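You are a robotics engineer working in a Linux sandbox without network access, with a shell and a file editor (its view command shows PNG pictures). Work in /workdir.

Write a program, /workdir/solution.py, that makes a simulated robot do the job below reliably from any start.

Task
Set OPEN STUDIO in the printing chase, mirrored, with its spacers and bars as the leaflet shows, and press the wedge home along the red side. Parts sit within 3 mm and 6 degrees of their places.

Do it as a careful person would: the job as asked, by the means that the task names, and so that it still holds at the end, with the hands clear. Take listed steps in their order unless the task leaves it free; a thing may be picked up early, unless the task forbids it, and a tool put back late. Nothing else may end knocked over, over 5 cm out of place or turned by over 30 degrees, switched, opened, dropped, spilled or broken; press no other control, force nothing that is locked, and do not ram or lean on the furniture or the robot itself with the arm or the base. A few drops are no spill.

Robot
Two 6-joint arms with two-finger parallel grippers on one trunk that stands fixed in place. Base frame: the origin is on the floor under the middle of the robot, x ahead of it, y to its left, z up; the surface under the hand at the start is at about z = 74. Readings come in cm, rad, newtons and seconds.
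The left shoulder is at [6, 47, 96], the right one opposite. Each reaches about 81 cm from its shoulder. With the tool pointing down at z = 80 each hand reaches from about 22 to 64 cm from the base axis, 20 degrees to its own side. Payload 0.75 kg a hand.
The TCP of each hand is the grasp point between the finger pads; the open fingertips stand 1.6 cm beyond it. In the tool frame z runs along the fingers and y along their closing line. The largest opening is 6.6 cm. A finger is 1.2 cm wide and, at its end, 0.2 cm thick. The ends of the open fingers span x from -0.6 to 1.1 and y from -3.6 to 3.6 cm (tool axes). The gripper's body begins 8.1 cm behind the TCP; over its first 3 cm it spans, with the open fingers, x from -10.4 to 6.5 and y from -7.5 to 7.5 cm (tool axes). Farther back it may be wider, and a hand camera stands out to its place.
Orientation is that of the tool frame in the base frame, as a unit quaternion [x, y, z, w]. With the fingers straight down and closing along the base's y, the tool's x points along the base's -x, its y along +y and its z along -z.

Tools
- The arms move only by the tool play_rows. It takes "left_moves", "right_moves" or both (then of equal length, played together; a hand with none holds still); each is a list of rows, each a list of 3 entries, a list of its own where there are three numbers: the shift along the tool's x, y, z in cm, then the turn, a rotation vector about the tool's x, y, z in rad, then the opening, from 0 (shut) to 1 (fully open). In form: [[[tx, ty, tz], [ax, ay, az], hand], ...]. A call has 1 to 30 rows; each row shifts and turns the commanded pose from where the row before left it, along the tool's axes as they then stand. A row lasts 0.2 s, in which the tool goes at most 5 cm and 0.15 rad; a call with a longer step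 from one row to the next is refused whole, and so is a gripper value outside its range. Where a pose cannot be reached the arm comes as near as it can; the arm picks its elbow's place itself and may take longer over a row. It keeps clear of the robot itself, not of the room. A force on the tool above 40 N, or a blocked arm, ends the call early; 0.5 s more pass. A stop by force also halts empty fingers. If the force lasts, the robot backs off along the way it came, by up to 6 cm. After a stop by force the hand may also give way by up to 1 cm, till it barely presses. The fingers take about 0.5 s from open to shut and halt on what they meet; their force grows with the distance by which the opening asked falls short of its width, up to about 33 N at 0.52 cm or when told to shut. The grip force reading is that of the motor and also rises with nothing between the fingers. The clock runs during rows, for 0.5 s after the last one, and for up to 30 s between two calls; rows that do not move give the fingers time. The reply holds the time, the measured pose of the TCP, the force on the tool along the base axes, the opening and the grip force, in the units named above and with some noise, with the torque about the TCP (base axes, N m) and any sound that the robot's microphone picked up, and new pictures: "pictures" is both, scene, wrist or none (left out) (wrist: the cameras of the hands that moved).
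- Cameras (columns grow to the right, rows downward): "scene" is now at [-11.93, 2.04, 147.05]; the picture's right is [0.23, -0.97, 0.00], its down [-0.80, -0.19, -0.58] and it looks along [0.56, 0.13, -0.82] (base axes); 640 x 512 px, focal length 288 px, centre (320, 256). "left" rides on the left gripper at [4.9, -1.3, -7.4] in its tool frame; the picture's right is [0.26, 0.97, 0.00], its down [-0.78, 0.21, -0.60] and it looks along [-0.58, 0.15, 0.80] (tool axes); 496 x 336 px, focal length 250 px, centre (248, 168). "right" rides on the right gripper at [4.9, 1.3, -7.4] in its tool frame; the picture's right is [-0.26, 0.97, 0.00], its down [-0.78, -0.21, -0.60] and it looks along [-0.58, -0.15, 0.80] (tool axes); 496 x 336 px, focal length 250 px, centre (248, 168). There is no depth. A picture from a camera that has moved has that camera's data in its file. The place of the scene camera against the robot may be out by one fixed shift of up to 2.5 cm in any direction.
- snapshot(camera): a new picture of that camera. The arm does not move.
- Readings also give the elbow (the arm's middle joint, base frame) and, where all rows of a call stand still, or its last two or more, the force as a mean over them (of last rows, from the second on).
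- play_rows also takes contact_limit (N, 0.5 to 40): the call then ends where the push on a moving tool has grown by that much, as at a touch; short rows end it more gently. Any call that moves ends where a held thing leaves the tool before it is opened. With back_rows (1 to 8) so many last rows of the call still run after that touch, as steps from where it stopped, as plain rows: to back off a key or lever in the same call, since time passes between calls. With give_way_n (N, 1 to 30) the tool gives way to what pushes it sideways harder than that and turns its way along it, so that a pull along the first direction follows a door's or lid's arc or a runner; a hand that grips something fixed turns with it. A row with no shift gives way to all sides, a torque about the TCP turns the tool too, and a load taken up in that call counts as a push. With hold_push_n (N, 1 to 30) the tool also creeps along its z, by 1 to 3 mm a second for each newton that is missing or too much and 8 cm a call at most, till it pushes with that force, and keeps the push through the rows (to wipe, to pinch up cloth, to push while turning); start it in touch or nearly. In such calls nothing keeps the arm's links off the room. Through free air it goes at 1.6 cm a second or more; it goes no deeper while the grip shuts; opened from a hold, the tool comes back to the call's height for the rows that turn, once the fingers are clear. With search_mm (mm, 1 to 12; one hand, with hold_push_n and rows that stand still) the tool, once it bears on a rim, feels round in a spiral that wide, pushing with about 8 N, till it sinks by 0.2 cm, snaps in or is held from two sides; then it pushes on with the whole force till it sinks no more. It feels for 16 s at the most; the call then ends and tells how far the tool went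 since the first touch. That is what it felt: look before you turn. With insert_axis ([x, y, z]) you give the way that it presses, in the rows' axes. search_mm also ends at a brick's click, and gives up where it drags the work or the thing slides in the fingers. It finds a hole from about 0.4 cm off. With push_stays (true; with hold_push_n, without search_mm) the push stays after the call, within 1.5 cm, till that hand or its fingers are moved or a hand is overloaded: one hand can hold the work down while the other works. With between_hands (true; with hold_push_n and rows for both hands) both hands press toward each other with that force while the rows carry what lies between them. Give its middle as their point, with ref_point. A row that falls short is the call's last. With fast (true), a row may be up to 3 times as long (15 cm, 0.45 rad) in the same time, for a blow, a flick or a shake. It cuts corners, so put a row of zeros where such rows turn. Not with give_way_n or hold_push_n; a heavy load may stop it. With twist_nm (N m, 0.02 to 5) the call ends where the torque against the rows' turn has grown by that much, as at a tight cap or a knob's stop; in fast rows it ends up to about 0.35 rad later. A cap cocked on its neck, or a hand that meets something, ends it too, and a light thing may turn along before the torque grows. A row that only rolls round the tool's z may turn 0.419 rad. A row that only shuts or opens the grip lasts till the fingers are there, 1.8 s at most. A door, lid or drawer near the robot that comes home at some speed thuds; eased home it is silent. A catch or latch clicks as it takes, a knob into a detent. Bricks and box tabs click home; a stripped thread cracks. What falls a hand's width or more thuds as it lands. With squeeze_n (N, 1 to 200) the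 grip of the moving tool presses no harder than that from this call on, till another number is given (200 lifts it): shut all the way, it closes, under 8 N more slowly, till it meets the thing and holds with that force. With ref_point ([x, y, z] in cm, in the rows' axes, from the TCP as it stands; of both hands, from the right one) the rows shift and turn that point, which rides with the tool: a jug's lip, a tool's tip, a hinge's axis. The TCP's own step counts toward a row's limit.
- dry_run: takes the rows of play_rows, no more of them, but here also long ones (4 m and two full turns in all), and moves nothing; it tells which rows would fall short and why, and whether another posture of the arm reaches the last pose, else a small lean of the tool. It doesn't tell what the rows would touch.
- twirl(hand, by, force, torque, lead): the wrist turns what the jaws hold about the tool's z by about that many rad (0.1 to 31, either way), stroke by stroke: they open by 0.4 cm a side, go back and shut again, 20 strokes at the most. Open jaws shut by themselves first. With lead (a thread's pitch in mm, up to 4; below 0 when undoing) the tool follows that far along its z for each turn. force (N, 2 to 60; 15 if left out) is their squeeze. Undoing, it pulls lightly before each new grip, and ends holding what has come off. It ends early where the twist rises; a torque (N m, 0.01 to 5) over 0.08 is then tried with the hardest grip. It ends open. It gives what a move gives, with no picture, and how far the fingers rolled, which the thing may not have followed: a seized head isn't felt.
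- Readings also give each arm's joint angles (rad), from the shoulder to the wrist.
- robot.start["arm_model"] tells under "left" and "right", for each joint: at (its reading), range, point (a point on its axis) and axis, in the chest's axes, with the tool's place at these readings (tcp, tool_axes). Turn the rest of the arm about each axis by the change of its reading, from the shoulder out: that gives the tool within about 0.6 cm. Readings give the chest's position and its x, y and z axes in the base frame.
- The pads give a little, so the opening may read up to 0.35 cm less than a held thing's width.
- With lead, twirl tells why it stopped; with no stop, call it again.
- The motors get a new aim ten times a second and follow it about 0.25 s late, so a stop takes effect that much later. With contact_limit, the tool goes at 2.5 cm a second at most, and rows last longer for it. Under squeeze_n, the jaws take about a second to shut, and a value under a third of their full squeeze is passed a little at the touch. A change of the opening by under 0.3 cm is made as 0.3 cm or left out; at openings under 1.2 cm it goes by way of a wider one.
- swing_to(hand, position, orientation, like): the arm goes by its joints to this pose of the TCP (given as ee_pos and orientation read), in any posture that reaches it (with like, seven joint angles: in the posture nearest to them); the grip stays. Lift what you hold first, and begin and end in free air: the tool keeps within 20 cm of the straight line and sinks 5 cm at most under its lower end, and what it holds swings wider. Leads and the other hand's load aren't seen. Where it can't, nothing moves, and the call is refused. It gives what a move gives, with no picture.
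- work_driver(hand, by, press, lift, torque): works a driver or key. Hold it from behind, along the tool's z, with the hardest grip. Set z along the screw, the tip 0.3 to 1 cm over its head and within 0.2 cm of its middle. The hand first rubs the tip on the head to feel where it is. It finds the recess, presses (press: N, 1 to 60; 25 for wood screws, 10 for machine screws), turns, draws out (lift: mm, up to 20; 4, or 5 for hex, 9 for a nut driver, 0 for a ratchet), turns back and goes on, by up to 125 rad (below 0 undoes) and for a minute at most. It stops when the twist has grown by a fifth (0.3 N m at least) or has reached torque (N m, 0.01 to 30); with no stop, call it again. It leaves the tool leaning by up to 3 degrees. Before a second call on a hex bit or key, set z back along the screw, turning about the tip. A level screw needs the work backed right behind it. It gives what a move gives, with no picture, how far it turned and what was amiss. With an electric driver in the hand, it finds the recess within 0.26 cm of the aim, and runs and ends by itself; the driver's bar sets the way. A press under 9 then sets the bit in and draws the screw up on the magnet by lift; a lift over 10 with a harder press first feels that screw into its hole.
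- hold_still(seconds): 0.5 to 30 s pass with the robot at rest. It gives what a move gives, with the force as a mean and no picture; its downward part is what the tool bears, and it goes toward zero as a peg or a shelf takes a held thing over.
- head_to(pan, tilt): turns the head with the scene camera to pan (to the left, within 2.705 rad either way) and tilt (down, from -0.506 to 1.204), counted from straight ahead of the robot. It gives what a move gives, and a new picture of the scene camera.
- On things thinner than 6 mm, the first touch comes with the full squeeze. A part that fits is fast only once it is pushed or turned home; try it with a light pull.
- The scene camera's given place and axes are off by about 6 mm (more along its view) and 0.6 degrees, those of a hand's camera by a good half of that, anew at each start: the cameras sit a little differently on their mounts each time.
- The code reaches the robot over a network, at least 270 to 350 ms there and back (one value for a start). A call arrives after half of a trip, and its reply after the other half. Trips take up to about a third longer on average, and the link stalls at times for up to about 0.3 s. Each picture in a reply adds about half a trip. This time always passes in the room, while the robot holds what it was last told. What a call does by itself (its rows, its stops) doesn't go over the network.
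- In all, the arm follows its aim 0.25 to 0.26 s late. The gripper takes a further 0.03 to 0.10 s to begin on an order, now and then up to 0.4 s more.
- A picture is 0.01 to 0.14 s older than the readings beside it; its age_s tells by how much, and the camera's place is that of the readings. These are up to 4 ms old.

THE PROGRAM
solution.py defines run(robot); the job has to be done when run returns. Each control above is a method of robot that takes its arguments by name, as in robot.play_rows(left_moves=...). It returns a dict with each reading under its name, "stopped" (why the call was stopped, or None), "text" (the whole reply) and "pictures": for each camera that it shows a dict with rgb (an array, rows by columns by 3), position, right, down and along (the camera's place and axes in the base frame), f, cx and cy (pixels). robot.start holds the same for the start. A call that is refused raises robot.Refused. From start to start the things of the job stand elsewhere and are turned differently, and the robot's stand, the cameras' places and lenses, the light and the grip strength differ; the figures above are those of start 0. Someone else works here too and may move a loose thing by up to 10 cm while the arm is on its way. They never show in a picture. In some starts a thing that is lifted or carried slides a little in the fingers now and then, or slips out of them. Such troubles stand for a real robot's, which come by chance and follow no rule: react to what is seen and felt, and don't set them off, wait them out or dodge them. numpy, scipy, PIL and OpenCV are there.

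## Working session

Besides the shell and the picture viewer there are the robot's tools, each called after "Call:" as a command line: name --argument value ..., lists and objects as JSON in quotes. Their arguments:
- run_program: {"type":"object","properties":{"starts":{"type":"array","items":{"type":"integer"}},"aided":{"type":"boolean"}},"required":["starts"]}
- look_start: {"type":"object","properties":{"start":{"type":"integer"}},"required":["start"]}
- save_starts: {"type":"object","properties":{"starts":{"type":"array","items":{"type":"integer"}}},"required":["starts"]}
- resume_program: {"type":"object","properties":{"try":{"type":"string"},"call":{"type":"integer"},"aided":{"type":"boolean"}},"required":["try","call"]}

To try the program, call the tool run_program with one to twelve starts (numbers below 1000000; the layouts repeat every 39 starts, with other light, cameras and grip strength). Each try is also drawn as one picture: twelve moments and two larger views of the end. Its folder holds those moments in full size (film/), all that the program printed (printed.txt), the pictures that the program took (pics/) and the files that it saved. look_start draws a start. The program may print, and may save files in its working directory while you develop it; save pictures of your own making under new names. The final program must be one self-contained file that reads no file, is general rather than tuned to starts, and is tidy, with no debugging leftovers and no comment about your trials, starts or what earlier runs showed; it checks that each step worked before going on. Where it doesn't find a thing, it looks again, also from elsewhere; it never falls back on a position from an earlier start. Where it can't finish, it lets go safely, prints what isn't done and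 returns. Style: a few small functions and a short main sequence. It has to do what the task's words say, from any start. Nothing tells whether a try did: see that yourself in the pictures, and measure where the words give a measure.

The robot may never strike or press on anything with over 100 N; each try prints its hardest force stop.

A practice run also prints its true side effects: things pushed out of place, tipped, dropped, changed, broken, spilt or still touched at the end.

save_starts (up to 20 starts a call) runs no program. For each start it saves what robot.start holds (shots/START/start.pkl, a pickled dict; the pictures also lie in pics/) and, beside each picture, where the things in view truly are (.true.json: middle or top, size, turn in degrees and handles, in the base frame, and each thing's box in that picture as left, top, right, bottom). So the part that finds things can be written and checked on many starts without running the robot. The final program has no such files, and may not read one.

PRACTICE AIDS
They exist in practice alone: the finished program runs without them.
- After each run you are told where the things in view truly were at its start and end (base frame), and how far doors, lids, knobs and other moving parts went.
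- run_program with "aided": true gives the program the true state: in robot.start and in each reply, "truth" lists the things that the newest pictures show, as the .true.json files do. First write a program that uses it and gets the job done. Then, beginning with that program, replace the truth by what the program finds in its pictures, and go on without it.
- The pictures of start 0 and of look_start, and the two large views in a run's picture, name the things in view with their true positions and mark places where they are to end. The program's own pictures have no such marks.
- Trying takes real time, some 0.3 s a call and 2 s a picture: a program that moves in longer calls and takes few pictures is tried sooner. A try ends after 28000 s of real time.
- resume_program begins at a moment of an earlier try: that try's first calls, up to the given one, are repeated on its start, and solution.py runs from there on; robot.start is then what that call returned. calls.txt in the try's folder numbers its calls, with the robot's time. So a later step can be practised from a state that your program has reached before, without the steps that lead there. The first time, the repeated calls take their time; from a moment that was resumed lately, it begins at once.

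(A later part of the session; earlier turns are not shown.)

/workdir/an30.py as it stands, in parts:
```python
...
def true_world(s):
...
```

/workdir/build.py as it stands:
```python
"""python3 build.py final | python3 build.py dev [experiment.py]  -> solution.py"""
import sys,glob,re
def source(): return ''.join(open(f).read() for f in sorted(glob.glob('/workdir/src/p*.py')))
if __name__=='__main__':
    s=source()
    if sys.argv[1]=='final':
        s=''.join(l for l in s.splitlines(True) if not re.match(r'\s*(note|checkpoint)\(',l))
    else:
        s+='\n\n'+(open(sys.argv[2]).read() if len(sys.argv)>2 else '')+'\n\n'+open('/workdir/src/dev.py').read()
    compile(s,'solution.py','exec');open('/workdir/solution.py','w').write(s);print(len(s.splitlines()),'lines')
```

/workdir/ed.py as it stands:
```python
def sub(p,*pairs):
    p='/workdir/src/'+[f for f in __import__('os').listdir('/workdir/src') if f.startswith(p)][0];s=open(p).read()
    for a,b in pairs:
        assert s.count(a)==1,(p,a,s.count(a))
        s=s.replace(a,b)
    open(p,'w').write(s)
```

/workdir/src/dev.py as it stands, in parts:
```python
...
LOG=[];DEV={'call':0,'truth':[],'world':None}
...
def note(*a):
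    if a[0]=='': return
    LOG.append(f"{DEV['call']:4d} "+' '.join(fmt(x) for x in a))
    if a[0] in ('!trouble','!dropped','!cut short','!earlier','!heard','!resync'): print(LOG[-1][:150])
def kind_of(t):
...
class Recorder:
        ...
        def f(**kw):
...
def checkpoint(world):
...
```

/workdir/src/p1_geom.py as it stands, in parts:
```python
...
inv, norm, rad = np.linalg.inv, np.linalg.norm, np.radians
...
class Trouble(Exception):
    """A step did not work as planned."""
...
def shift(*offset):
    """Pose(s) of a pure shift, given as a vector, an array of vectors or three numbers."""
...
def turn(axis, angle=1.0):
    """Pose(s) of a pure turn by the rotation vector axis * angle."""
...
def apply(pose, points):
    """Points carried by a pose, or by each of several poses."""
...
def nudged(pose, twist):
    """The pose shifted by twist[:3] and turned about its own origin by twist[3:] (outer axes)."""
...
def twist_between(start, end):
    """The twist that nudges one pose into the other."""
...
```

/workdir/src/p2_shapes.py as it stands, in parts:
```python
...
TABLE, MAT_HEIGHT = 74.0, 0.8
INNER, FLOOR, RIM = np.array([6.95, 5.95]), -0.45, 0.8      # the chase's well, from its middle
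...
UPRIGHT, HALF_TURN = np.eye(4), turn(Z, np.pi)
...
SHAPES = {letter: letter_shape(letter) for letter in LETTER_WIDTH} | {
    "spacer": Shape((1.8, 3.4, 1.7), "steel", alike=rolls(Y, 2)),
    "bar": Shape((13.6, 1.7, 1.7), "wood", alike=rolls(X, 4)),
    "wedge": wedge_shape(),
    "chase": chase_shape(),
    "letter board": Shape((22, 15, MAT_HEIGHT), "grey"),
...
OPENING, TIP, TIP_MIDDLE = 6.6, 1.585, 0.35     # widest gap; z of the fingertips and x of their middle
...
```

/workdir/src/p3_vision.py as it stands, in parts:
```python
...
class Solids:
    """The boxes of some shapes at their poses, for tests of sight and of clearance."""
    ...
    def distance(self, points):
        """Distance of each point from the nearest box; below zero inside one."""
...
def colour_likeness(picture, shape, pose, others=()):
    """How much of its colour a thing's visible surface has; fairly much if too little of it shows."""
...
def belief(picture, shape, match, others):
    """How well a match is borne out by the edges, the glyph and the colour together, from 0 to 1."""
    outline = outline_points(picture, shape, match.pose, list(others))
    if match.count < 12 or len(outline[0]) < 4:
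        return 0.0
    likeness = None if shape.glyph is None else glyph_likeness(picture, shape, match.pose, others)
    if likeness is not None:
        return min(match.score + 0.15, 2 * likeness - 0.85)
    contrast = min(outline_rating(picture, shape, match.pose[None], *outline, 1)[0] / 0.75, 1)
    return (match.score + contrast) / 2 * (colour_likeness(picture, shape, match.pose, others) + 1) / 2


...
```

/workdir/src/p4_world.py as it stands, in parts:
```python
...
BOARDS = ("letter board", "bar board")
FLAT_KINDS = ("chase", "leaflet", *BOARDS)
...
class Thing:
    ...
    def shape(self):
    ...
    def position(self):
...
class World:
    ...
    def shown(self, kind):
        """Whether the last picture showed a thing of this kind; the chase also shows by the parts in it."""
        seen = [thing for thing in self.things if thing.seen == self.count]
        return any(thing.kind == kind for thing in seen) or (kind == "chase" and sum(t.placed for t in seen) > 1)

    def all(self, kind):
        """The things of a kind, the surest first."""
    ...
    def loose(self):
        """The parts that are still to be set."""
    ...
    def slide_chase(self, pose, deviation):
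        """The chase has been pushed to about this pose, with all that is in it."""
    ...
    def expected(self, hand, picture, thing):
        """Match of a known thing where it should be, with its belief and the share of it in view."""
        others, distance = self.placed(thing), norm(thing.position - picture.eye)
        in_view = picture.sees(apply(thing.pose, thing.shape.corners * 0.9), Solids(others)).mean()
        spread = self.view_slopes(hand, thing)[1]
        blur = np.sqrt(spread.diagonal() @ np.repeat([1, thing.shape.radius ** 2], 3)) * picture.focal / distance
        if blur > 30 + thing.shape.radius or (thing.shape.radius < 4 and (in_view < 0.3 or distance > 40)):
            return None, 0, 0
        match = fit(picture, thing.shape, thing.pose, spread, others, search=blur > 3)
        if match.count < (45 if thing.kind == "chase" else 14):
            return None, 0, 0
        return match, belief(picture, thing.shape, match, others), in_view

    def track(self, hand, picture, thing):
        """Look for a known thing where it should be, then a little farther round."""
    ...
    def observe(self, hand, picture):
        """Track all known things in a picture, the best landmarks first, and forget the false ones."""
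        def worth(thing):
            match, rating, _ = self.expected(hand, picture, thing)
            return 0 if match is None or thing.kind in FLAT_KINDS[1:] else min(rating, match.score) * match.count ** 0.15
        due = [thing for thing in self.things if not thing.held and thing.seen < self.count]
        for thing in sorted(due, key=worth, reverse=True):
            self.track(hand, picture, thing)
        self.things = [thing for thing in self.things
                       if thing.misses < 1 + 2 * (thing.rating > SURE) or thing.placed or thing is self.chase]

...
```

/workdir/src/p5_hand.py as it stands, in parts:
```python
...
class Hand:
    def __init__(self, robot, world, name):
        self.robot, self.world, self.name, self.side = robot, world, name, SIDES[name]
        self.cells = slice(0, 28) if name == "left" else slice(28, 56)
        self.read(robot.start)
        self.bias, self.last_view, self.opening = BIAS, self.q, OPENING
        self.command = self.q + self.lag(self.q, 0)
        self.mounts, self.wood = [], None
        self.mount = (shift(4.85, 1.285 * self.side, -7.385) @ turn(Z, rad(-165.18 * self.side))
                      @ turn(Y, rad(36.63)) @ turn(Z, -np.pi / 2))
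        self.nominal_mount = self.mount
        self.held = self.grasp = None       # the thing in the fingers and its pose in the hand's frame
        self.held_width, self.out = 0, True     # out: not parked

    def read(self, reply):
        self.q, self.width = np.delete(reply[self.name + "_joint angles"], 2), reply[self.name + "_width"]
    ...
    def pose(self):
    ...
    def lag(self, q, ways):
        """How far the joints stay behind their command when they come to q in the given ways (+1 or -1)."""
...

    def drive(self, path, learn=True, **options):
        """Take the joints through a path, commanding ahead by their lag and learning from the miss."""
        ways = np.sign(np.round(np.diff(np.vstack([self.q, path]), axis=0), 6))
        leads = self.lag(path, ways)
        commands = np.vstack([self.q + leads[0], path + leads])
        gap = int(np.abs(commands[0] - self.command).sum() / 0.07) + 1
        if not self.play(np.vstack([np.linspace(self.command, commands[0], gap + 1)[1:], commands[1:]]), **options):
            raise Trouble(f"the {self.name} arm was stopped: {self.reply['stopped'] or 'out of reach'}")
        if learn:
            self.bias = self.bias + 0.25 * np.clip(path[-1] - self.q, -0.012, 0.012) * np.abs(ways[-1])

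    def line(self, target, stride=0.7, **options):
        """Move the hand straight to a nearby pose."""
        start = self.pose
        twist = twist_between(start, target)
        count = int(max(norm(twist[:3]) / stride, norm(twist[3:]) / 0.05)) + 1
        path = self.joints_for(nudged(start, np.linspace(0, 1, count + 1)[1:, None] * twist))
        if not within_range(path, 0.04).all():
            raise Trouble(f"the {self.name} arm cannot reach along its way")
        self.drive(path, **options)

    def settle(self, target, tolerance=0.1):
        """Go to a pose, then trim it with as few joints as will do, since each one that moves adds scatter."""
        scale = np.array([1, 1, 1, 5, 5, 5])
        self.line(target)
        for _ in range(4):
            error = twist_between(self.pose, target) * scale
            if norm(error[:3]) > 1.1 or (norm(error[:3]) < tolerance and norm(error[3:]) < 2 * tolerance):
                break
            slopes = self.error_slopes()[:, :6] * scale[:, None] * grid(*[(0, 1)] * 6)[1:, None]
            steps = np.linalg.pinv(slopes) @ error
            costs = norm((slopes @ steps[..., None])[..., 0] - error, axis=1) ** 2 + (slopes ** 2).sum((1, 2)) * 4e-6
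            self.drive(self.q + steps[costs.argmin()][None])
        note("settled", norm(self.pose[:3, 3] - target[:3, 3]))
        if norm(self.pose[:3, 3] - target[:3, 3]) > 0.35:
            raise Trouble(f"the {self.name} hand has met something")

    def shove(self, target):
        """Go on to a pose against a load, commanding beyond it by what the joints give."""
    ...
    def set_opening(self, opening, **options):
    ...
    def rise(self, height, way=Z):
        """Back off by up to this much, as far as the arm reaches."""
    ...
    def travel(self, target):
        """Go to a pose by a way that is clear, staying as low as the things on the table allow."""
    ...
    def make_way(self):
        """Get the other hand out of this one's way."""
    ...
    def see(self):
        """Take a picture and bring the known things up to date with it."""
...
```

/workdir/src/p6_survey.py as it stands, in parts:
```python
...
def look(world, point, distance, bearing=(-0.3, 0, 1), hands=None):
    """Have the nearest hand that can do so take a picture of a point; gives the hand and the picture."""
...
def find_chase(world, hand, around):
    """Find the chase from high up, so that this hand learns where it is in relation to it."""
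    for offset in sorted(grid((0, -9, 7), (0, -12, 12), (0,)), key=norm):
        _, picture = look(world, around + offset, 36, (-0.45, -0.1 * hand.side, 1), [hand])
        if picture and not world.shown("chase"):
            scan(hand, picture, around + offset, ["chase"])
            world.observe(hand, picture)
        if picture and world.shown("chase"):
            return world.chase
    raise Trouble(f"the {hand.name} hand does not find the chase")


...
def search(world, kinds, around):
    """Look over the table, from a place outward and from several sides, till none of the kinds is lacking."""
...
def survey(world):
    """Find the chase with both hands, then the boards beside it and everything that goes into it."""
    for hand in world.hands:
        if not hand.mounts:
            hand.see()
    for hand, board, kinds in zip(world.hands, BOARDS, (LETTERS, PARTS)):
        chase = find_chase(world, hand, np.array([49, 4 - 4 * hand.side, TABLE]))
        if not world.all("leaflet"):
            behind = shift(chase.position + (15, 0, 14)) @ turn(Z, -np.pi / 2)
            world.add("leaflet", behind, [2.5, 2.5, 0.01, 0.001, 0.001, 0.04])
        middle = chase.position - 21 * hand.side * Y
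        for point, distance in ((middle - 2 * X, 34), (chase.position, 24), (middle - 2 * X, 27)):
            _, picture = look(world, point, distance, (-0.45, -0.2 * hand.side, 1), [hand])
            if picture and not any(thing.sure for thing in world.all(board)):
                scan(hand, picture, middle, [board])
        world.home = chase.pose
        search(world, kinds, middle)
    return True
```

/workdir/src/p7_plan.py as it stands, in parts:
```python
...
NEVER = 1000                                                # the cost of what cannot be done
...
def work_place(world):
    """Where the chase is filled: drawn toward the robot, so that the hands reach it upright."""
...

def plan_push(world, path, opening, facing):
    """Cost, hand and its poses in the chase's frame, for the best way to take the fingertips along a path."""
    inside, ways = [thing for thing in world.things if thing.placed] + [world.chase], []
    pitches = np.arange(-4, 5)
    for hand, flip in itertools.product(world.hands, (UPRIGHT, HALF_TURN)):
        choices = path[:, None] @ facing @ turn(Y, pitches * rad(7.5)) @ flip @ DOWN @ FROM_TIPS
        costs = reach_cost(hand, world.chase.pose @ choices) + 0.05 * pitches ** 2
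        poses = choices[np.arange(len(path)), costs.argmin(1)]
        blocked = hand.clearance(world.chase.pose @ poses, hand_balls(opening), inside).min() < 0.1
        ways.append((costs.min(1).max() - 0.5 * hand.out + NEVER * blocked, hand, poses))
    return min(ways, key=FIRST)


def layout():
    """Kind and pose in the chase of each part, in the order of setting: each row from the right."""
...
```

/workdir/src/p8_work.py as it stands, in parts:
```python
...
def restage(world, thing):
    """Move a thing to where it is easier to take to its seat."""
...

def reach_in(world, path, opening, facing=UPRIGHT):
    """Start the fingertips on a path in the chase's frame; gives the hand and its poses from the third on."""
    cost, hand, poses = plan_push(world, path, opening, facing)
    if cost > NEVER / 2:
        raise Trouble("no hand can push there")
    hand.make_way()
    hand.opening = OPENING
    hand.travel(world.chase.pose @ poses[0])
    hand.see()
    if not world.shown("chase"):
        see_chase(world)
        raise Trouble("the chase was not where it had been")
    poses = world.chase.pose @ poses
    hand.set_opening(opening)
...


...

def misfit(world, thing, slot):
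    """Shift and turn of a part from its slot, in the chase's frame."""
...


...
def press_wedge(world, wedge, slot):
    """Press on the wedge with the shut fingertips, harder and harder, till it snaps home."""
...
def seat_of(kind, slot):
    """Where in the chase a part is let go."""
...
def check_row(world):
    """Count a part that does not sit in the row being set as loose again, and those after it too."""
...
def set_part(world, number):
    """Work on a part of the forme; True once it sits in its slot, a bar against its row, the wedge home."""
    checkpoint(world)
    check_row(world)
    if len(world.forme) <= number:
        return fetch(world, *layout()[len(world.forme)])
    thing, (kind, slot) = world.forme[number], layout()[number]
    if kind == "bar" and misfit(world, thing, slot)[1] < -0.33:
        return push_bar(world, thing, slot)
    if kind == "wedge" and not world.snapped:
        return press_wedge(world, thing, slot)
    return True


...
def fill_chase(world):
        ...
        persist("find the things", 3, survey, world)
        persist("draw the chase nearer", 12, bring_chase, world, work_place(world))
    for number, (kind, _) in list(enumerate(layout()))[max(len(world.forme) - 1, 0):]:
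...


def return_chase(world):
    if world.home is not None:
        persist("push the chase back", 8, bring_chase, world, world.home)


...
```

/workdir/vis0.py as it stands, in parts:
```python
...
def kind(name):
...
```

```bash
cd /workdir && cat > /tmp/e.py <<'E'
from ed import sub
sub('p5',
('''    def drive(self, path, learn=True, **options):''','''    def drive(self, path, learn=True, friction=1):'''),
('''        leads = self.lag(path, ways)''','''        leads = self.lag(path, ways * friction)'''),
('''commands[1:]]), **options):''','''commands[1:]])):'''),
('''    def line(self, target, stride=0.7, **options):''','''    def line(self, target, stride=0.7, learn=True):'''),
('''        self.drive(path, **options)
''','''        self.drive(path, learn)
'''),
('''        scale = np.array([1, 1, 1, 5, 5, 5])
        self.line(target)
        for _ in range(4):
            error = twist_between(self.pose, target) * scale
''','''        scale, error, friction = np.array([1, 1, 1, 5, 5, 5]), np.zeros(6), 1
        self.line(target)
        for _ in range(5):
            before, error = error, twist_between(self.pose, target) * scale
            friction *= 0.5 if error @ before < 0 else 1        # an overshoot shows that there is less
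'''),
('''            self.drive(self.q + steps[costs.argmin()][None])''','''            self.drive(self.q + steps[costs.argmin()][None], friction=friction)'''),
('''        self.held_width, self.out = 0, True     # out: not parked
''','''        self.held_width, self.out = 0, True     # out: not parked
        self.oriented = False               # whether its camera has seen the chase
'''))
sub('p4',
('''        """Whether the last picture showed a thing of this kind; the chase also shows by the parts in it."""
        seen = [thing for thing in self.things if thing.seen == self.count]
        return any(thing.kind == kind for thing in seen) or (kind == "chase" and sum(t.placed for t in seen) > 1)
''','''        """Whether the last picture showed a thing of this kind."""
        return any(thing.seen == self.count for thing in self.all(kind))
'''),
('''        if match.count < (45 if thing.kind == "chase" else 14):''','''        if match.count < (45 if thing.kind == "chase" else 25 if thing.kind in BOARDS else 14):'''),
('''        due = [thing for thing in self.things if not thing.held and thing.seen < self.count]
        for thing in sorted(due, key=worth, reverse=True):
            self.track(hand, picture, thing)
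''','''        due = [thing for thing in (self.things if hand.oriented else self.all("chase"))
               if not thing.held and thing.seen < self.count]
        for thing in sorted(due, key=worth, reverse=True):
            self.track(hand, picture, thing)
        if sum(thing.placed and thing.seen == self.count for thing in self.things) > 1:
            self.chase.seen = self.count        # it also shows by the parts in it
'''))
sub('p3',
('''    return (match.score + contrast) / 2 * (colour_likeness(picture, shape, match.pose, others) + 1) / 2
''','''    colour = colour_likeness(picture, shape, match.pose, others)
    return min((match.score + contrast) * (colour + 1) / 4, 0.6 + match.count / 80)
'''))
sub('p6',
('''        if picture and world.shown("chase"):
            return world.chase
''','''        if picture and world.shown("chase"):
            hand.oriented = True
            return world.chase
'''),
('''        chase = find_chase(world, hand, np.array([49, 4 - 4 * hand.side, TABLE]))
''','''        known = world.all("chase")
        chase = find_chase(world, hand, known[0].position if known else np.array([49, 8, TABLE]))
'''),
('''        search(world, kinds, middle)
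    return True''','''        search(world, kinds, middle)
    world.home = world.chase.pose
    return True'''))
sub('p7',
('''def plan_push(world, path, opening, facing):
    """Cost, hand and its poses in the chase's frame, for the best way to take the fingertips along a path."""''',
'''def plan_push(world, path, opening, facing, steady):
    """Cost, hand and its poses in the chase's frame, for the best way to take the fingertips along a path.

    A steady hand keeps one lean all along.
    """'''),
('''        poses = choices[np.arange(len(path)), costs.argmin(1)]
''','''        costs = np.maximum(costs, costs.max(0) * steady)
        poses = choices[np.arange(len(path)), costs.argmin(1)]
'''))
s=open('src/p8_work.py').read()
a=s.index('def reach_in');b=s.index('def misfit')
s=s[:a]+'''def reach_in(world, path, opening, facing=UPRIGHT, steady=False):
    """Start the fingertips on a path in the chase's frame; gives the hand and its poses from the third on."""
    cost, hand, poses = plan_push(world, np.array(path), opening, facing, steady)
    if cost > NEVER / 2:
        raise Trouble("no hand reaches there")
    hand.make_way()
    hand.opening = OPENING
    hand.travel(world.chase.pose @ poses[0])
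    hand.see()
    if world.chase.seen < world.count - 1:
        see_chase(world)
        raise Trouble("the chase was out of sight")
    poses = world.chase.pose @ poses
    hand.set_opening(opening)
    hand.settle(poses[1])
    return hand, poses[2:]


def see_chase(world):
    """Look at the chase where it should be, or else search for it."""
    place = world.chase.position
    hand, picture = look(world, place, 22)
    if not (picture and world.shown("chase")):
        find_chase(world, hand or world.hands[0], place)


def in_the_way(world, goal):
    """The loose parts that the chase would run into on its way to a goal."""
    way = twist_between(world.chase.pose, goal)
    lane = Solids([(SHAPES["chase"], nudged(world.chase.pose, way * share)) for share in (0.5, 1)])
    return [thing for thing in world.loose() if lane.distance(apply(thing.pose, thing.shape.corners)).min() < 1.5]


def slide(hand, end, goal):
    """Move the chase to a goal with a hand that has to go to a pose for that, and ease off."""
    hand.shove(end)
    hand.world.slide_chase(shift((hand.pose[:3, 3] - end[:3, 3]) * (1, 1, 0)) @ goal, 0.7)
    hand.line(hand.pose, learn=False)


def draw_chase(world):
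    """Take the empty chase by its red wall and draw it to the work place; True once it is there."""
    see_chase(world)
    goal, wall = work_place(world), shift(0, -INNER[1] - 0.6, FLOOR + 0.35)
    note("!chase", world.chase.pose, goal)
    if norm(twist_between(world.chase.pose, goal) * (1, 0.4, 0, 0, 0, 10)) < 1.4:
        return True
    for thing in in_the_way(world, goal):
        return restage(world, thing)
    path = [shift(5 * Z) @ wall, shift(1.5 * Z) @ wall, wall, inv(world.chase.pose) @ goal @ wall]
    hand, (grip, end) = reach_in(world, path, 3.4, steady=True)
    hand.settle(grip, 0.2)
    hand.set_opening(0, squeeze_n=200)
    if hand.width > 0.7:
        slide(hand, end, goal)
    hand.set_opening(3.4)
    hand.rise(5)
    return False


def push_chase(world):
    """Push the chase back to where it stood, with two fingertips on its red wall; True once it is there."""
    see_chase(world)
    goal, wall = shift(-0.5 * X) @ world.home, shift(0, -INNER[1] - 1.9, 0.6 - RIM)
    note("!chase", world.chase.pose, goal)
    if world.chase.position[0] > goal[0, 3] - 1.5:
        return True
    for thing in in_the_way(world, goal):
        return restage(world, thing)
    before, there = wall @ shift(-0.9 * Y), inv(world.chase.pose) @ goal @ wall
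    path = [shift(5 * Z) @ before, shift(1.6 * Z) @ before, before, there, there @ shift(2 * Y)]
    hand, (down, end, _) = reach_in(world, path, OPENING, turn(Z, np.pi / 2))
    hand.line(down)
    slide(hand, end, goal)
    hand.rise(0.9, 0.5 * Z - X)
    hand.rise(5)
    return False


'''+s[b:]
open('src/p8_work.py','w').write(s)
sub('p8',
('12, bring_chase, world, work_place(world))','12, draw_chase, world)'),
('8, bring_chase, world, world.home)','8, push_chase, world)'),
('''    checkpoint(world)
    check_row(world)
''','''    checkpoint(world)
    if world.snapped and len(world.forme) == len(layout()):
        return True
    check_row(world)
'''),
('''    if kind == "wedge" and not world.snapped:
        return press_wedge(world, thing, slot)
    return True''','''    return press_wedge(world, thing, slot) if kind == "wedge" else True'''))
E
cp /tmp/e.py e_tmp.py && python3 e_tmp.py && cat > an31.py <<'E'
"""offline test of pushes"""
from an30 import *
import off
class Stop(Exception): pass
def fake(world,path,opening,facing=UPRIGHT,steady=False):
    c,h,t=plan_push(world,np.array(path),opening,facing,steady);raise Stop('FAIL' if c>500 else f'''{h.name[0]}{"/".join(f"{np.degrees(np.arccos(min(1,-x[2,2]))):.0f}" for x in t[[0,-1]]) if np.ptp(t[:,2,2])>1e-4 else round(np.degrees(np.arccos(min(1,-t[0,2,2]))))}c{c:.1f}''')
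off.reach_in=fake;off.see_chase=lambda w:0;off.in_the_way=lambda *a:[]
def attempt(f,*a):
    try: f(*a)
    except Stop as e: return str(e)
def one(s):
    w=true_world(s);out=[];w.things=[t for t in w.things if t.kind in FLAT_KINDS or t.kind in('bar','wedge')];home=w.home
    for d in (0,2):
        w.home=w.chase.pose=shift(d,-d*np.sign(home[1,3]),0)@home;out.append('pull '+str(attempt(draw_chase,w)))
    w.home=home;work=work_place(w)
    L=layout();bars=w.all('bar');wd=w.all('wedge')[0]
    for dx in (-2,2):
        w.chase.pose=shift(dx,0,0)@work;o=[]
        for b,k in zip(bars,(6,13)):
            b.pose=w.chase.pose@seat_of('bar',L[k][1]);b.placed=True;o.append(attempt(push_bar,w,b,L[k][1]))
        wd.pose=w.chase.pose@L[-1][1];wd.placed=True;w.forme=[wd]
        o.append(attempt(press_wedge,w,wd,L[-1][1]));o.append(str(attempt(push_chase,w)));out.append(' '.join(o))
    print(s,np.round(w.home[:2,3]),' | '.join(out),flush=True)
if __name__=='__main__':
    multiprocessing.Pool(2).map(one,eval(sys.argv[1]),1)
E
export OMP_NUM_THREADS=1; python3 an31.py "range(39)" | sort -k2,3 | awk '!s[$2$3$4]++'
```

```text
28 [42.  9.] pull l0c-0.5 | pull l0c-0.5 | l0c-0.5 l0c-0.5 l0c-0.5 l0c-0.5 | l0c-0.5 l0c-0.5 l0c-0.5 l0c-0.5
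33 [42. -2.] pull r8c-0.5 | pull l8c-0.4 | r0c-0.5 l0c-0.5 l0c-0.5 r0/8c-0.5 | r0/8c-0.5 r0c-0.5 r0c-0.5 r0/8c-0.5
8 [42. -6.] pull r0c-0.5 | pull r0c-0.5 | r0c-0.5 r0c-0.5 r0c-0.5 r0c-0.5 | r0c-0.5 r0c-0.5 r0c-0.5 r0c-0.5
23 [42. 14.] pull l0c-0.5 | pull l0c-0.5 | l0c-0.5 l0c-0.5 l0c-0.5 l0c-0.5 | l0c-0.5 l0c-0.5 l0c-0.5 l0c-0.5
38 [47.  4.] pull l8c-0.5 | pull l15c-0.2 | l0c-0.5 l0c-0.5 l0c-0.5 l0/8c-0.4 | l0c-0.5 l0c-0.5 l0c-0.5 l0/8c-0.5
12 [52.  3.] pull l15c0.0 | pull l23c0.6 | l0c-0.5 l0c-0.5 l0c-0.5 l0/15c0.2 | l0c-0.5 l0c-0.5 l0c-0.5 l0/15c0.2
0 [52.  4.] pull l15c-0.1 | pull l23c0.5 | l0c-0.5 l0c-0.5 l0c-0.5 l0/15c0.1 | l0c-0.5 l0c-0.5 l0c-0.5 l0/15c0.1
30 [52.  5.] pull l15c-0.2 | pull l23c0.4 | l0c-0.5 l0c-0.5 l0c-0.5 l0/15c-0.1 | l0c-0.5 l0c-0.5 l0c-0.5 l0/15c-0.1
19 [52.  9.] pull l8c-0.5 | pull l15c-0.2 | l0c-0.5 l0c-0.5 l0c-0.5 l0/8c-0.5 | l0c-0.5 l0c-0.5 l0c-0.5 l0/8c-0.5
15 [52. -1.] pull r23c0.4 | pull l23c0.7 | r0c-0.5 l0c-0.5 l0c-0.5 r0/23c0.6 | r0/8c-0.5 r0c-0.5 r0c-0.5 r0/23c0.6
14 [52. -6.] pull r15c-0.3 | pull r15c0.3 | r0c-0.5 r0c-0.5 r0c-0.5 r0/15c-0.3 | r0c-0.5 r0c-0.5 r0c-0.5 r0/15c-0.3
7 [52. 10.] pull l8c-0.5 | pull l15c-0.2 | l0c-0.5 l0c-0.5 l0c-0.5 l0/8c-0.5 | l0c-0.5 l0c-0.5 l0c-0.5 l0/8c-0.5
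1 [52. 14.] pull l0c-0.5 | pull l8c-0.5 | l0c-0.5 l0c-0.5 l0c-0.5 l0c-0.5 | l0c-0.5 l0c-0.5 l0c-0.5 l0c-0.5
35 [53.  5.] pull l15c-0.1 | pull l23c0.5 | l0c-0.5 l0c-0.5 l0c-0.5 l0/15c-0.1 | l0c-0.5 l0c-0.5 l0c-0.5 l0/15c-0.1
11 [57.  4.] pull l23c0.8 | pull l30c1.7 | l0c-0.5 l0c-0.5 l0c-0.5 l0/23c0.8 | l0/8c-0.5 l0c-0.5 l0c-0.5 l0/23c0.8
16 [57.  8.] pull l15c0.3 | pull l23c1.0 | l0c-0.5 l0c-0.5 l0c-0.5 l0/23c0.1 | l0c-0.5 l0c-0.5 l0c-0.5 l0/23c0.1
20 [57.  9.] pull l15c0.1 | pull l23c0.8 | l0c-0.5 l0c-0.5 l0c-0.5 l0/23c-0.0 | l0c-0.5 l0c-0.5 l0c-0.5 l0/23c-0.0
```

```bash
cd /workdir && cat > e_tmp.py <<'E'
from ed import sub
s=open('src/p8_work.py').read()
old='''    for thing in in_the_way(world, goal):
        return restage(world, thing)
'''
new='''    if obstacles := in_the_way(world, goal):
        return restage(world, obstacles[0])
'''
assert s.count(old)==2
open('src/p8_work.py','w').write(s.replace(old,new))
s=open('src/dev.py').read()
s=s.replace("""'!heard','!resync'): print(LOG[-1][:150])""","""'!resync') and sum(l[4:]==LOG[-1][4:] for l in LOG)<2: print(LOG[-1][:110])""")
open('src/dev.py','w').write(s)
E
python3 e_tmp.py; python3 --version; python3 build.py dev && python3 -c "import solution" && echo ok
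```

```text
Python 3.13.15
2207 lines
ok
```

Call:
run_program --starts '[0,3,6,23,35,36,1,2]' --aided true

```text
start 0: the program ran to its end; ended at 2115 s after 857 calls; force stops 1, the hardest at 40 N; side effects: none; picture: runs/024_start0/film.png
truly, at the start (base frame, cm): printing chase middle [52.2, 4.0, 74.8], turned -90.0 degrees; metal spacer middle [46.2, -11.7, 75.6], turned 0.0 degrees; letter o block middle [55.9, 27.0, 76.0], turned -90.0 degrees; letter p block middle [39.8, 17.9, 75.2], turned 123.0 degrees; letter e block middle [55.9, 20.5, 76.0], turned -90.0 degrees; letter n block middle [43.5, 36.7, 75.6], turned 96.0 degrees; metal spacer middle [42.8, -19.7, 74.9], turned 58.0 degrees; spacing bar middle [58.4, -15.7, 75.6], turned -90.0 degrees; letter s block middle [36.4, 30.4, 75.2], turned -32.0 degrees; letter t block middle [66.3, 28.6, 75.2], turned 96.0 degrees; letter u block middle [48.5, 24.2, 76.0], turned -90.0 degrees; letter d block middle [53.8, 43.2, 75.2], turned 140.0 degrees; letter i block middle [55.9, 23.6, 76.0], turned -90.0 degrees; letter o block middle [48.5, 20.5, 76.0], turned -90.0 degrees; spacing bar middle [54.3, -15.7, 75.6], turned -90.0 degrees; locking wedge middle [50.3, -15.7, 76.1], turned -90.0 degrees
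truly, at the end (base frame, cm): printing chase middle [40.1, 2.3, 74.8], turned -89.0 degrees; metal spacer middle [44.2, -3.7, 75.2], turned 91.0 degrees; letter o block middle [39.0, 7.6, 75.6], turned 91.0 degrees; letter p block middle [44.2, 1.2, 75.6], turned -89.0 degrees; letter e block middle [44.1, 3.5, 75.6], turned -89.0 degrees; letter n block middle [44.1, 6.0, 75.6], turned -89.0 degrees; metal spacer middle [44.1, 8.3, 75.2], turned 91.0 degrees; spacing bar middle [36.5, 2.2, 75.2], turned -89.0 degrees; letter s block middle [39.1, -3.5, 75.6], turned 91.0 degrees; letter t block middle [39.1, -1.3, 75.6], turned -89.0 degrees; letter u block middle [39.0, 1.1, 75.6], turned -89.0 degrees; letter d block middle [39.0, 3.7, 75.6], turned -89.0 degrees; letter i block middle [39.0, 5.6, 75.6], turned -89.0 degrees; letter o block middle [44.2, -1.4, 75.6], turned -89.0 degrees; spacing bar middle [41.6, 2.2, 75.2], turned -89.0 degrees; locking wedge middle [34.9, 2.2, 75.8], turned 91.0 degrees
  86 !cut short stopped in row 4 (right hand): the held thing left the tool; the commanded pose is now the mea
  86 !trouble the right arm was stopped: stopped in row 4 (right hand): the held thing left the tool; the comm
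  86 !dropped spacer#20 (46.64,-11.95,79.27 y-0.4 t6.8)
 338 !trouble the left hand has met something
 577 !cut short stopped in row 9 (right hand): the held thing left the tool; the commanded pose is now the mea
 577 !trouble the right arm was stopped: stopped in row 9 (right hand): the held thing left the tool; the comm
 577 !dropped wedge#19 (44.41,-7.05,80.53 y90.1 t1.3)
 589 !trouble the fingers missed the wedge
 594 !trouble the wedge is not where it was
 604 !trouble the wedge lies otherwise than it seemed
 707 !cut short stopped in row 16 (left hand): the force on the tool passed its limit at 40 N (the readings ar
 707 !trouble the left arm was stopped: stopped in row 16 (left hand): the force on the tool passed its limit 
 711 !resync [-0.01 -0.   -0.03  0.    0.01 -0.  ]
 729 !trouble the left hand does not find the chase
 773 !resync [-0.   -0.03  0.08  0.01 -0.04  0.01]
Not done: could not push the chase back (the left hand does not find the chase).
calls 858 pics 194 real 2090s cpu 207s clock 2115

start 3: the program ran to its end; ended at 1509 s after 539 calls; force stops 0; side effects: none; picture: runs/024_start3/film.png
truly, at the start (base frame, cm): printing chase middle [52.2, -6.0, 74.8], turned -90.0 degrees; metal spacer middle [42.2, -22.9, 74.9], turned -157.0 degrees; letter o block middle [67.0, 21.1, 75.2], turned -150.0 degrees; letter p block middle [48.5, 6.9, 76.0], turned -90.0 degrees; letter e block middle [55.9, 16.3, 76.0], turned 57.0 degrees; letter n block middle [35.1, 22.7, 75.2], turned -59.0 degrees; metal spacer middle [45.7, -26.9, 75.6], turned -98.0 degrees; spacing bar middle [58.4, -25.7, 75.6], turned -90.0 degrees; letter s block middle [33.8, 13.2, 75.2], turned 13.0 degrees; letter t block middle [55.9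, 6.8, 76.0], turned -90.0 degrees; letter u block middle [48.5, 14.2, 76.0], turned -90.0 degrees; letter d block middle [38.6, 31.7, 75.2], turned -148.0 degrees; letter i block middle [61.5, 22.5, 75.2], turned 45.0 degrees; letter o block middle [48.5, 10.5, 76.0], turned -90.0 degrees; spacing bar middle [54.3, -25.7, 75.6], turned -90.0 degrees; locking wedge middle [50.3, -25.7, 76.1], turned -90.0 degrees
truly, at the end (base frame, cm): printing chase middle [35.8, -5.9, 74.8], turned -91.0 degrees; metal spacer middle [40.1, -0.1, 75.2], turned -91.0 degrees; letter o block middle [67.0, 21.1, 75.2], turned -150.0 degrees; letter p block middle [39.9, -7.2, 75.6], turned -91.0 degrees; letter e block middle [40.0, -4.9, 75.6], turned -91.0 degrees; letter n block middle [40.0, -2.5, 75.6], turned 89.0 degrees; metal spacer middle [39.8, -12.0, 75.2], turned 89.0 degrees; spacing bar middle [37.4, -5.9, 75.2], turned -91.0 degrees; letter s block middle [34.7, -11.6, 75.6], turned 89.0 degrees; letter t block middle [34.8, -9.4, 75.6], turned -91.0 degrees; letter u block middle [34.8, -7.0, 75.6], turned -91.0 degrees; letter d block middle [34.8, -4.4, 75.6], turned -91.0 degrees; letter i block middle [34.9, -0.7, 75.0], turned -98.0 degrees; letter o block middle [39.9, -9.7, 75.6], turned -91.0 degrees; spacing bar middle [55.3, -22.0, 75.6], turned -96.0 degrees; locking wedge middle [50.3, -25.7, 76.1], turned -90.0 degrees
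 301 !cut short stopped in row 12 (right hand): the held thing left the tool; the commanded pose is now the me
 301 !trouble the right arm was stopped: stopped in row 12 (right hand): the held thing left the tool; the com
 301 !dropped bar#18 (51.13,-20.76,80.05 y45.7 t1.3)
 517 !earlier I#5 2 [-0.1  -0.05  0.05 -0.   -0.   -0.  ]
 521 !trouble no grip for the I
Not done: could not set the I, part 12 of 15 (no grip for the I).
Not done: could not push the chase back (no grip for the I).
calls 540 pics 109 real 3086s cpu 1695s clock 1509

start 6: the program ran to its end; ended at 1364 s after 607 calls; force stops 0; side effects: none; picture: runs/024_start6/film.png
truly, at the start (base frame, cm): printing chase middle [52.3, -1.0, 74.8], turned -88.0 degrees; metal spacer middle [46.2, -16.7, 75.6], turned 0.0 degrees; letter o block middle [66.9, 26.1, 75.2], turned 10.0 degrees; letter p block middle [38.7, -0.2, 75.2], turned 128.0 degrees; letter e block middle [58.4, 16.2, 76.0], turned 17.0 degrees; letter n block middle [45.7, 38.8, 75.2], turned -55.0 degrees; metal spacer middle [42.9, -28.7, 75.2], turned 82.0 degrees; spacing bar middle [58.4, -20.7, 75.6], turned -90.0 degrees; letter s block middle [38.9, 15.1, 75.2], turned -29.0 degrees; letter t block middle [55.9, 11.8, 76.0], turned -90.0 degrees; letter u block middle [48.5, 19.2, 76.0], turned -90.0 degrees; letter d block middle [52.2, 35.8, 75.2], turned -23.0 degrees; letter i block middle [61.6, 23.4, 75.2], turned 35.0 degrees; letter o block middle [48.5, 15.5, 76.0], turned -90.0 degrees; spacing bar middle [54.3, -20.7, 75.6], turned -90.0 degrees; locking wedge middle [50.3, -20.7, 76.1], turned -90.0 degrees
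truly, at the end (base frame, cm): printing chase middle [53.5, 1.2, 74.8], turned -86.0 degrees; metal spacer middle [57.9, -4.4, 75.2], turned -86.0 degrees; letter o block middle [52.0, 6.5, 75.6], turned -86.0 degrees; letter p block middle [57.6, 0.4, 75.6], turned -86.0 degrees; letter e block middle [57.4, 2.7, 75.6], turned -86.0 degrees; letter n block middle [57.2, 5.2, 75.6], turned 94.0 degrees; metal spacer middle [57.1, 7.5, 75.2], turned 94.0 degrees; spacing bar middle [49.9, 1.0, 75.2], turned -86.0 degrees; letter s block middle [52.8, -4.6, 75.6], turned 94.0 degrees; letter t block middle [52.7, -2.4, 75.6], turned -86.0 degrees; letter u block middle [52.5, 0.0, 75.6], turned -86.0 degrees; letter d block middle [52.3, 2.6, 75.6], turned -86.0 degrees; letter i block middle [52.2, 4.5, 75.6], turned -86.0 degrees; letter o block middle [57.8, -2.2, 75.6], turned -86.0 degrees; spacing bar middle [55.0, 1.3, 75.2], turned -86.0 degrees; locking wedge middle [48.3, 0.9, 75.8], turned 94.0 degrees
calls 608 pics 109 real 1314s cpu 87s clock 1364

start 23: the program ran to its end; ended at 1448 s after 631 calls; force stops 0; side effects: none; picture: runs/024_start23/film.png
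truly, at the start (base frame, cm): printing chase middle [42.2, 14.0, 74.8], turned -90.0 degrees; metal spacer middle [36.2, -1.7, 75.6], turned 0.0 degrees; letter o block middle [45.9, 37.0, 76.0], turned -90.0 degrees; letter p block middle [26.8, 15.8, 75.2], turned 139.0 degrees; letter e block middle [45.9, 30.5, 76.0], turned -90.0 degrees; letter n block middle [39.0, 48.1, 75.7], turned -22.0 degrees; metal spacer middle [38.9, -11.0, 75.6], turned -115.0 degrees; spacing bar middle [48.4, -5.7, 75.6], turned -90.0 degrees; letter s block middle [22.7, 39.8, 75.2], turned -51.0 degrees; letter t block middle [45.9, 26.8, 76.0], turned -90.0 degrees; letter u block middle [38.5, 34.2, 76.0], turned -90.0 degrees; letter d block middle [44.4, 54.3, 75.2], turned 165.0 degrees; letter i block middle [52.4, 43.4, 75.2], turned -6.0 degrees; letter o block middle [38.5, 30.5, 76.0], turned -90.0 degrees; spacing bar middle [44.3, -5.7, 75.6], turned -90.0 degrees; locking wedge middle [32.4, -7.1, 74.7], turned 95.0 degrees
truly, at the end (base frame, cm): printing chase middle [42.8, 13.6, 74.8], turned -91.0 degrees; metal spacer middle [46.7, 7.5, 75.2], turned -92.0 degrees; letter o block middle [41.9, 19.0, 75.6], turned 88.0 degrees; letter p block middle [46.9, 12.3, 75.6], turned -92.0 degrees; letter e block middle [46.9, 14.6, 75.6], turned -92.0 degrees; letter n block middle [47.0, 17.1, 75.6], turned 88.0 degrees; metal spacer middle [47.1, 19.4, 75.2], turned 88.0 degrees; spacing bar middle [39.2, 13.6, 75.2], turned -92.0 degrees; letter s block middle [41.6, 7.8, 75.6], turned 88.0 degrees; letter t block middle [41.7, 10.1, 75.6], turned -92.0 degrees; letter u block middle [41.8, 12.5, 75.6], turned -92.0 degrees; letter d block middle [41.8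, 15.0, 75.6], turned -92.0 degrees; letter i block middle [41.9, 17.0, 75.6], turned 88.0 degrees; letter o block middle [46.8, 9.7, 75.6], turned 88.0 degrees; spacing bar middle [44.3, 13.5, 75.2], turned 88.0 degrees; locking wedge middle [37.7, 13.7, 75.8], turned -92.0 degrees
  86 !trouble the spacer is not where it was
 358 !cut short None [('left hand out of reach, approached as far as the arm can', "row 2 (row 2: the arm woul
 359 !trouble the left arm was stopped: out of reach
calls 632 pics 115 real 1382s cpu 99s clock 1448

start 35: the program ran to its end; ended at 1532 s after 659 calls; force stops 0; side effects: none; picture: runs/024_start35/film.png
truly, at the start (base frame, cm): printing chase middle [52.6, 4.9, 74.8], turned -91.0 degrees; metal spacer middle [46.1, -7.7, 75.6], turned -31.0 degrees; letter o block middle [65.8, 27.0, 75.2], turned 86.0 degrees; letter p block middle [36.9, 17.5, 75.2], turned 71.0 degrees; letter e block middle [55.9, 20.5, 76.0], turned -90.0 degrees; letter n block middle [42.8, 32.3, 75.6], turned 105.0 degrees; metal spacer middle [48.9, -25.4, 74.8], turned -87.0 degrees; spacing bar middle [58.4, -15.7, 75.6], turned -90.0 degrees; letter s block middle [48.5, 31.7, 76.0], turned -90.0 degrees; letter t block middle [55.9, 16.8, 76.0], turned -90.0 degrees; letter u block middle [42.9, 19.7, 75.6], turned 77.0 degrees; letter d block middle [55.6, 42.0, 75.2], turned -4.0 degrees; letter i block middle [66.6, 33.3, 75.2], turned -55.0 degrees; letter o block middle [48.5, 20.5, 76.0], turned -90.0 degrees; spacing bar middle [53.9, -12.5, 75.6], turned -84.0 degrees; locking wedge middle [39.8, -22.1, 74.7], turned 65.0 degrees
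truly, at the end (base frame, cm): printing chase middle [54.2, 2.8, 74.8], turned -93.0 degrees; metal spacer middle [58.6, 8.6, 75.2], turned -92.0 degrees; letter o block middle [53.4, 8.3, 75.6], turned -92.0 degrees; letter p block middle [58.3, 1.5, 75.6], turned -92.0 degrees; letter e block middle [58.4, 3.8, 75.6], turned -92.0 degrees; letter n block middle [58.5, 6.2, 75.6], turned -92.0 degrees; metal spacer middle [58.1, -3.3, 75.2], turned -92.0 degrees; spacing bar middle [50.7, 2.9, 75.2], turned -92.0 degrees; letter s block middle [53.0, -2.9, 75.6], turned 88.0 degrees; letter t block middle [53.1, -0.6, 75.6], turned -92.0 degrees; letter u block middle [53.2, 1.8, 75.6], turned -92.0 degrees; letter d block middle [53.3, 4.3, 75.6], turned -92.0 degrees; letter i block middle [53.4, 6.3, 75.6], turned -92.0 degrees; letter o block middle [58.2, -1.1, 75.6], turned 88.0 degrees; spacing bar middle [55.8, 2.7, 75.2], turned -92.0 degrees; locking wedge middle [49.1, 3.0, 75.8], turned -92.0 degrees
 228 !trouble the spacer cannot be set with this grip
 492 !trouble the bar cannot be set with this grip
 558 !trouble the wedge is not where it was
 592 !trouble the left hand has met something
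calls 660 pics 120 real 1508s cpu 100s clock 1532

start 36: the program ran to its end; ended at 1547 s after 544 calls; force stops 0; side effects: none; picture: runs/024_start36/film.png
truly, at the start (base frame, cm): printing chase middle [57.2, 4.0, 74.8], turned -90.0 degrees; metal spacer middle [50.5, -10.3, 75.6], turned 15.0 degrees; letter o block middle [66.4, 30.5, 75.6], turned -57.0 degrees; letter p block middle [41.8, 15.4, 75.2], turned 86.0 degrees; letter e block middle [73.1, 30.4, 75.2], turned -49.0 degrees; letter n block middle [44.3, 41.1, 75.2], turned 43.0 degrees; metal spacer middle [45.8, -17.5, 74.8], turned -55.0 degrees; spacing bar middle [63.4, -15.7, 75.6], turned -90.0 degrees; letter s block middle [37.9, 23.6, 75.2], turned -107.0 degrees; letter t block middle [60.9, 16.8, 76.0], turned -90.0 degrees; letter u block middle [53.5, 24.2, 76.0], turned -90.0 degrees; letter d block middle [63.8, 38.5, 75.6], turned 74.0 degrees; letter i block middle [58.4, 21.5, 76.0], turned 156.0 degrees; letter o block middle [53.5, 20.5, 76.0], turned -90.0 degrees; spacing bar middle [59.3, -15.7, 75.6], turned -90.0 degrees; locking wedge middle [55.3, -15.7, 76.1], turned -90.0 degrees
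truly, at the end (base frame, cm): printing chase middle [40.5, 4.5, 74.8], turned -88.0 degrees; metal spacer middle [44.5, 10.5, 75.2], turned -88.0 degrees; letter o block middle [66.4, 30.5, 75.6], turned -57.0 degrees; letter p block middle [44.7, 3.5, 75.6], turned -88.0 degrees; letter e block middle [44.7, 5.8, 75.6], turned -88.0 degrees; letter n block middle [44.6, 8.2, 75.6], turned -88.0 degrees; metal spacer middle [44.9, -1.3, 75.2], turned -88.0 degrees; spacing bar middle [63.4, -15.7, 75.6], turned -90.0 degrees; letter s block middle [39.7, -1.3, 75.6], turned 92.0 degrees; letter t block middle [39.7, 1.0, 75.6], turned -88.0 degrees; letter u block middle [39.3, 3.4, 75.6], turned -88.0 degrees; letter d block middle [39.5, 6.0, 75.6], turned -90.0 degrees; letter i block middle [39.0, 9.6, 75.0], turned -176.0 degrees; letter o block middle [44.8, 1.0, 75.6], turned -88.0 degrees; spacing bar middle [42.2, 4.5, 75.2], turned -88.0 degrees; locking wedge middle [55.3, -15.7, 76.1], turned -90.0 degrees
 301 !trouble the right hand has met something
 325 !earlier bar#17 0 [-0.59 -1.06  0.7   0.01  0.08 -0.02]
 521 !earlier I#4 2 [-0.1  -0.05  0.05  0.    0.   -0.  ]
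 526 !trouble no grip for the I
Not done: could not set the I, part 12 of 15 (no grip for the I).
Not done: could not push the chase back (no grip for the I).
calls 545 pics 108 real 2837s cpu 1429s clock 1547

start 1: the program ran to its end; ended at 1798 s after 728 calls; force stops 3, the hardest at 40 N; side effects: none; picture: runs/024_start1/film.png
truly, at the start (base frame, cm): printing chase middle [52.2, 14.0, 74.8], turned -90.0 degrees; metal spacer middle [46.2, -1.7, 75.6], turned 0.0 degrees; letter o block middle [55.9, 37.0, 76.0], turned -90.0 degrees; letter p block middle [50.6, 25.5, 76.0], turned 92.0 degrees; letter e block middle [66.7, 41.9, 75.2], turned 27.0 degrees; letter n block middle [43.7, 51.7, 75.2], turned -68.0 degrees; metal spacer middle [41.0, -13.1, 74.8], turned -35.0 degrees; spacing bar middle [58.4, -5.7, 75.6], turned -90.0 degrees; letter s block middle [33.1, 30.4, 75.2], turned -123.0 degrees; letter t block middle [55.9, 26.8, 76.0], turned -90.0 degrees; letter u block middle [42.7, 29.6, 75.2], turned -23.0 degrees; letter d block middle [55.9, 45.4, 76.0], turned -90.0 degrees; letter i block middle [55.9, 33.6, 76.0], turned -90.0 degrees; letter o block middle [48.5, 30.5, 76.0], turned -90.0 degrees; spacing bar middle [54.3, -5.7, 75.6], turned -90.0 degrees; locking wedge middle [45.0, -7.3, 75.5], turned -179.0 degrees
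truly, at the end (base frame, cm): printing chase middle [44.3, 11.4, 74.8], turned -90.0 degrees; metal spacer middle [48.4, 5.5, 75.2], turned -90.0 degrees; letter o block middle [43.2, 16.8, 75.6], turned 90.0 degrees; letter p block middle [48.4, 10.3, 75.6], turned -89.0 degrees; letter e block middle [48.4, 12.6, 75.6], turned -90.0 degrees; letter n block middle [48.4, 15.1, 75.6], turned 90.0 degrees; metal spacer middle [48.3, 17.4, 75.2], turned 90.0 degrees; spacing bar middle [40.7, 11.3, 75.2], turned 90.0 degrees; letter s block middle [43.3, 5.7, 75.6], turned 90.0 degrees; letter t block middle [43.3, 7.9, 75.6], turned -90.0 degrees; letter u block middle [43.3, 10.3, 75.6], turned -90.0 degrees; letter d block middle [43.3, 12.9, 75.6], turned -90.0 degrees; letter i block middle [43.2, 14.8, 75.6], turned 90.0 degrees; letter o block middle [48.4, 7.7, 75.6], turned 90.0 degrees; spacing bar middle [45.8, 11.4, 75.2], turned -90.0 degrees; locking wedge middle [39.2, 11.4, 75.8], turned -90.0 degrees
 602 !cut short stopped in row 11 (left hand): the force on the tool passed its limit at 40 N (the readings ar
 602 !trouble the left arm was stopped: stopped in row 11 (left hand): the force on the tool passed its limit 
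 615 !cut short stopped in row 14 (left hand): the force on the tool passed its limit at 40 N (the readings ar
 615 !trouble the left arm was stopped: stopped in row 14 (left hand): the force on the tool passed its limit 
 626 !cut short stopped in row 19 (left hand): the force on the tool passed its limit at 40 N (the readings ar
 626 !trouble the left arm was stopped: stopped in row 19 (left hand): the force on the tool passed its limit 
 647 !trouble the left hand does not find the chase
Not done: could not push the chase back (the left hand does not find the chase).
calls 729 pics 168 real 1745s cpu 181s clock 1798

start 2: the program ran to its end; ended at 1418 s after 598 calls; force stops 0; side effects: none; picture: runs/024_start2/film.png
truly, at the start (base frame, cm): printing chase middle [52.2, 4.0, 74.8], turned -90.0 degrees; metal spacer middle [46.2, -11.7, 75.6], turned 0.0 degrees; letter o block middle [55.9, 27.0, 76.0], turned -90.0 degrees; letter p block middle [37.0, 15.8, 75.2], turned 28.0 degrees; letter e block middle [66.2, 31.1, 75.2], turned 36.0 degrees; letter n block middle [35.1, 39.7, 75.2], turned -86.0 degrees; metal spacer middle [40.3, -22.6, 74.8], turned 0.0 degrees; spacing bar middle [58.4, -15.7, 75.6], turned -90.0 degrees; letter s block middle [32.9, 23.1, 75.2], turned -141.0 degrees; letter t block middle [55.9, 16.8, 76.0], turned -90.0 degrees; letter u block middle [48.5, 24.2, 76.0], turned -90.0 degrees; letter d block middle [54.9, 41.7, 75.2], turned 147.0 degrees; letter i block middle [61.3, 31.2, 75.6], turned -102.0 degrees; letter o block middle [50.5, 19.7, 76.0], turned 171.0 degrees; spacing bar middle [54.1, -25.5, 75.5], turned 89.0 degrees; locking wedge middle [50.3, -15.7, 76.1], turned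 -90.0 degrees
truly, at the end (base frame, cm): printing chase middle [53.6, 1.2, 74.8], turned -92.0 degrees; metal spacer middle [57.5, -4.9, 75.2], turned 88.0 degrees; letter o block middle [57.6, -2.6, 75.6], turned -92.0 degrees; letter p block middle [57.6, 0.0, 75.6], turned -92.0 degrees; letter e block middle [57.7, 2.3, 75.6], turned -92.0 degrees; letter n block middle [57.8, 4.7, 75.6], turned 88.0 degrees; metal spacer middle [57.8, 7.1, 75.2], turned 88.0 degrees; spacing bar middle [50.0, 1.4, 75.2], turned -92.0 degrees; letter s block middle [52.4, -4.4, 75.6], turned 88.0 degrees; letter t block middle [52.5, -2.2, 75.6], turned -92.0 degrees; letter u block middle [52.5, 0.2, 75.6], turned -92.0 degrees; letter d block middle [52.6, 2.8, 75.6], turned -92.0 degrees; letter i block middle [52.7, 4.7, 75.6], turned 88.0 degrees; letter o block middle [52.7, 6.7, 75.6], turned -92.0 degrees; spacing bar middle [55.1, 1.2, 75.2], turned 88.0 degrees; locking wedge middle [48.5, 1.4, 75.8], turned -92.0 degrees
 247 !trouble no room for the fingers beside the spacer
 475 !cut short stopped in row 1 (right hand): the held thing left the tool; the commanded pose is now the mea
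 475 !trouble the right arm was stopped: stopped in row 1 (right hand): the held thing left the tool; the comm
 475 !dropped bar#18 (59.34,-16.35,79.11 y89.6 t0.5)
 477 !resync [ 0.   -0.02 -0.01  0.01 -0.    0.01]
 573 !resync [-0.    0.04 -0.01  0.   -0.03  0.01]
 579 !resync [-0.    0.   -0.03  0.    0.01 -0.01]
calls 599 pics 108 real 1324s cpu 92s clock 1418
```

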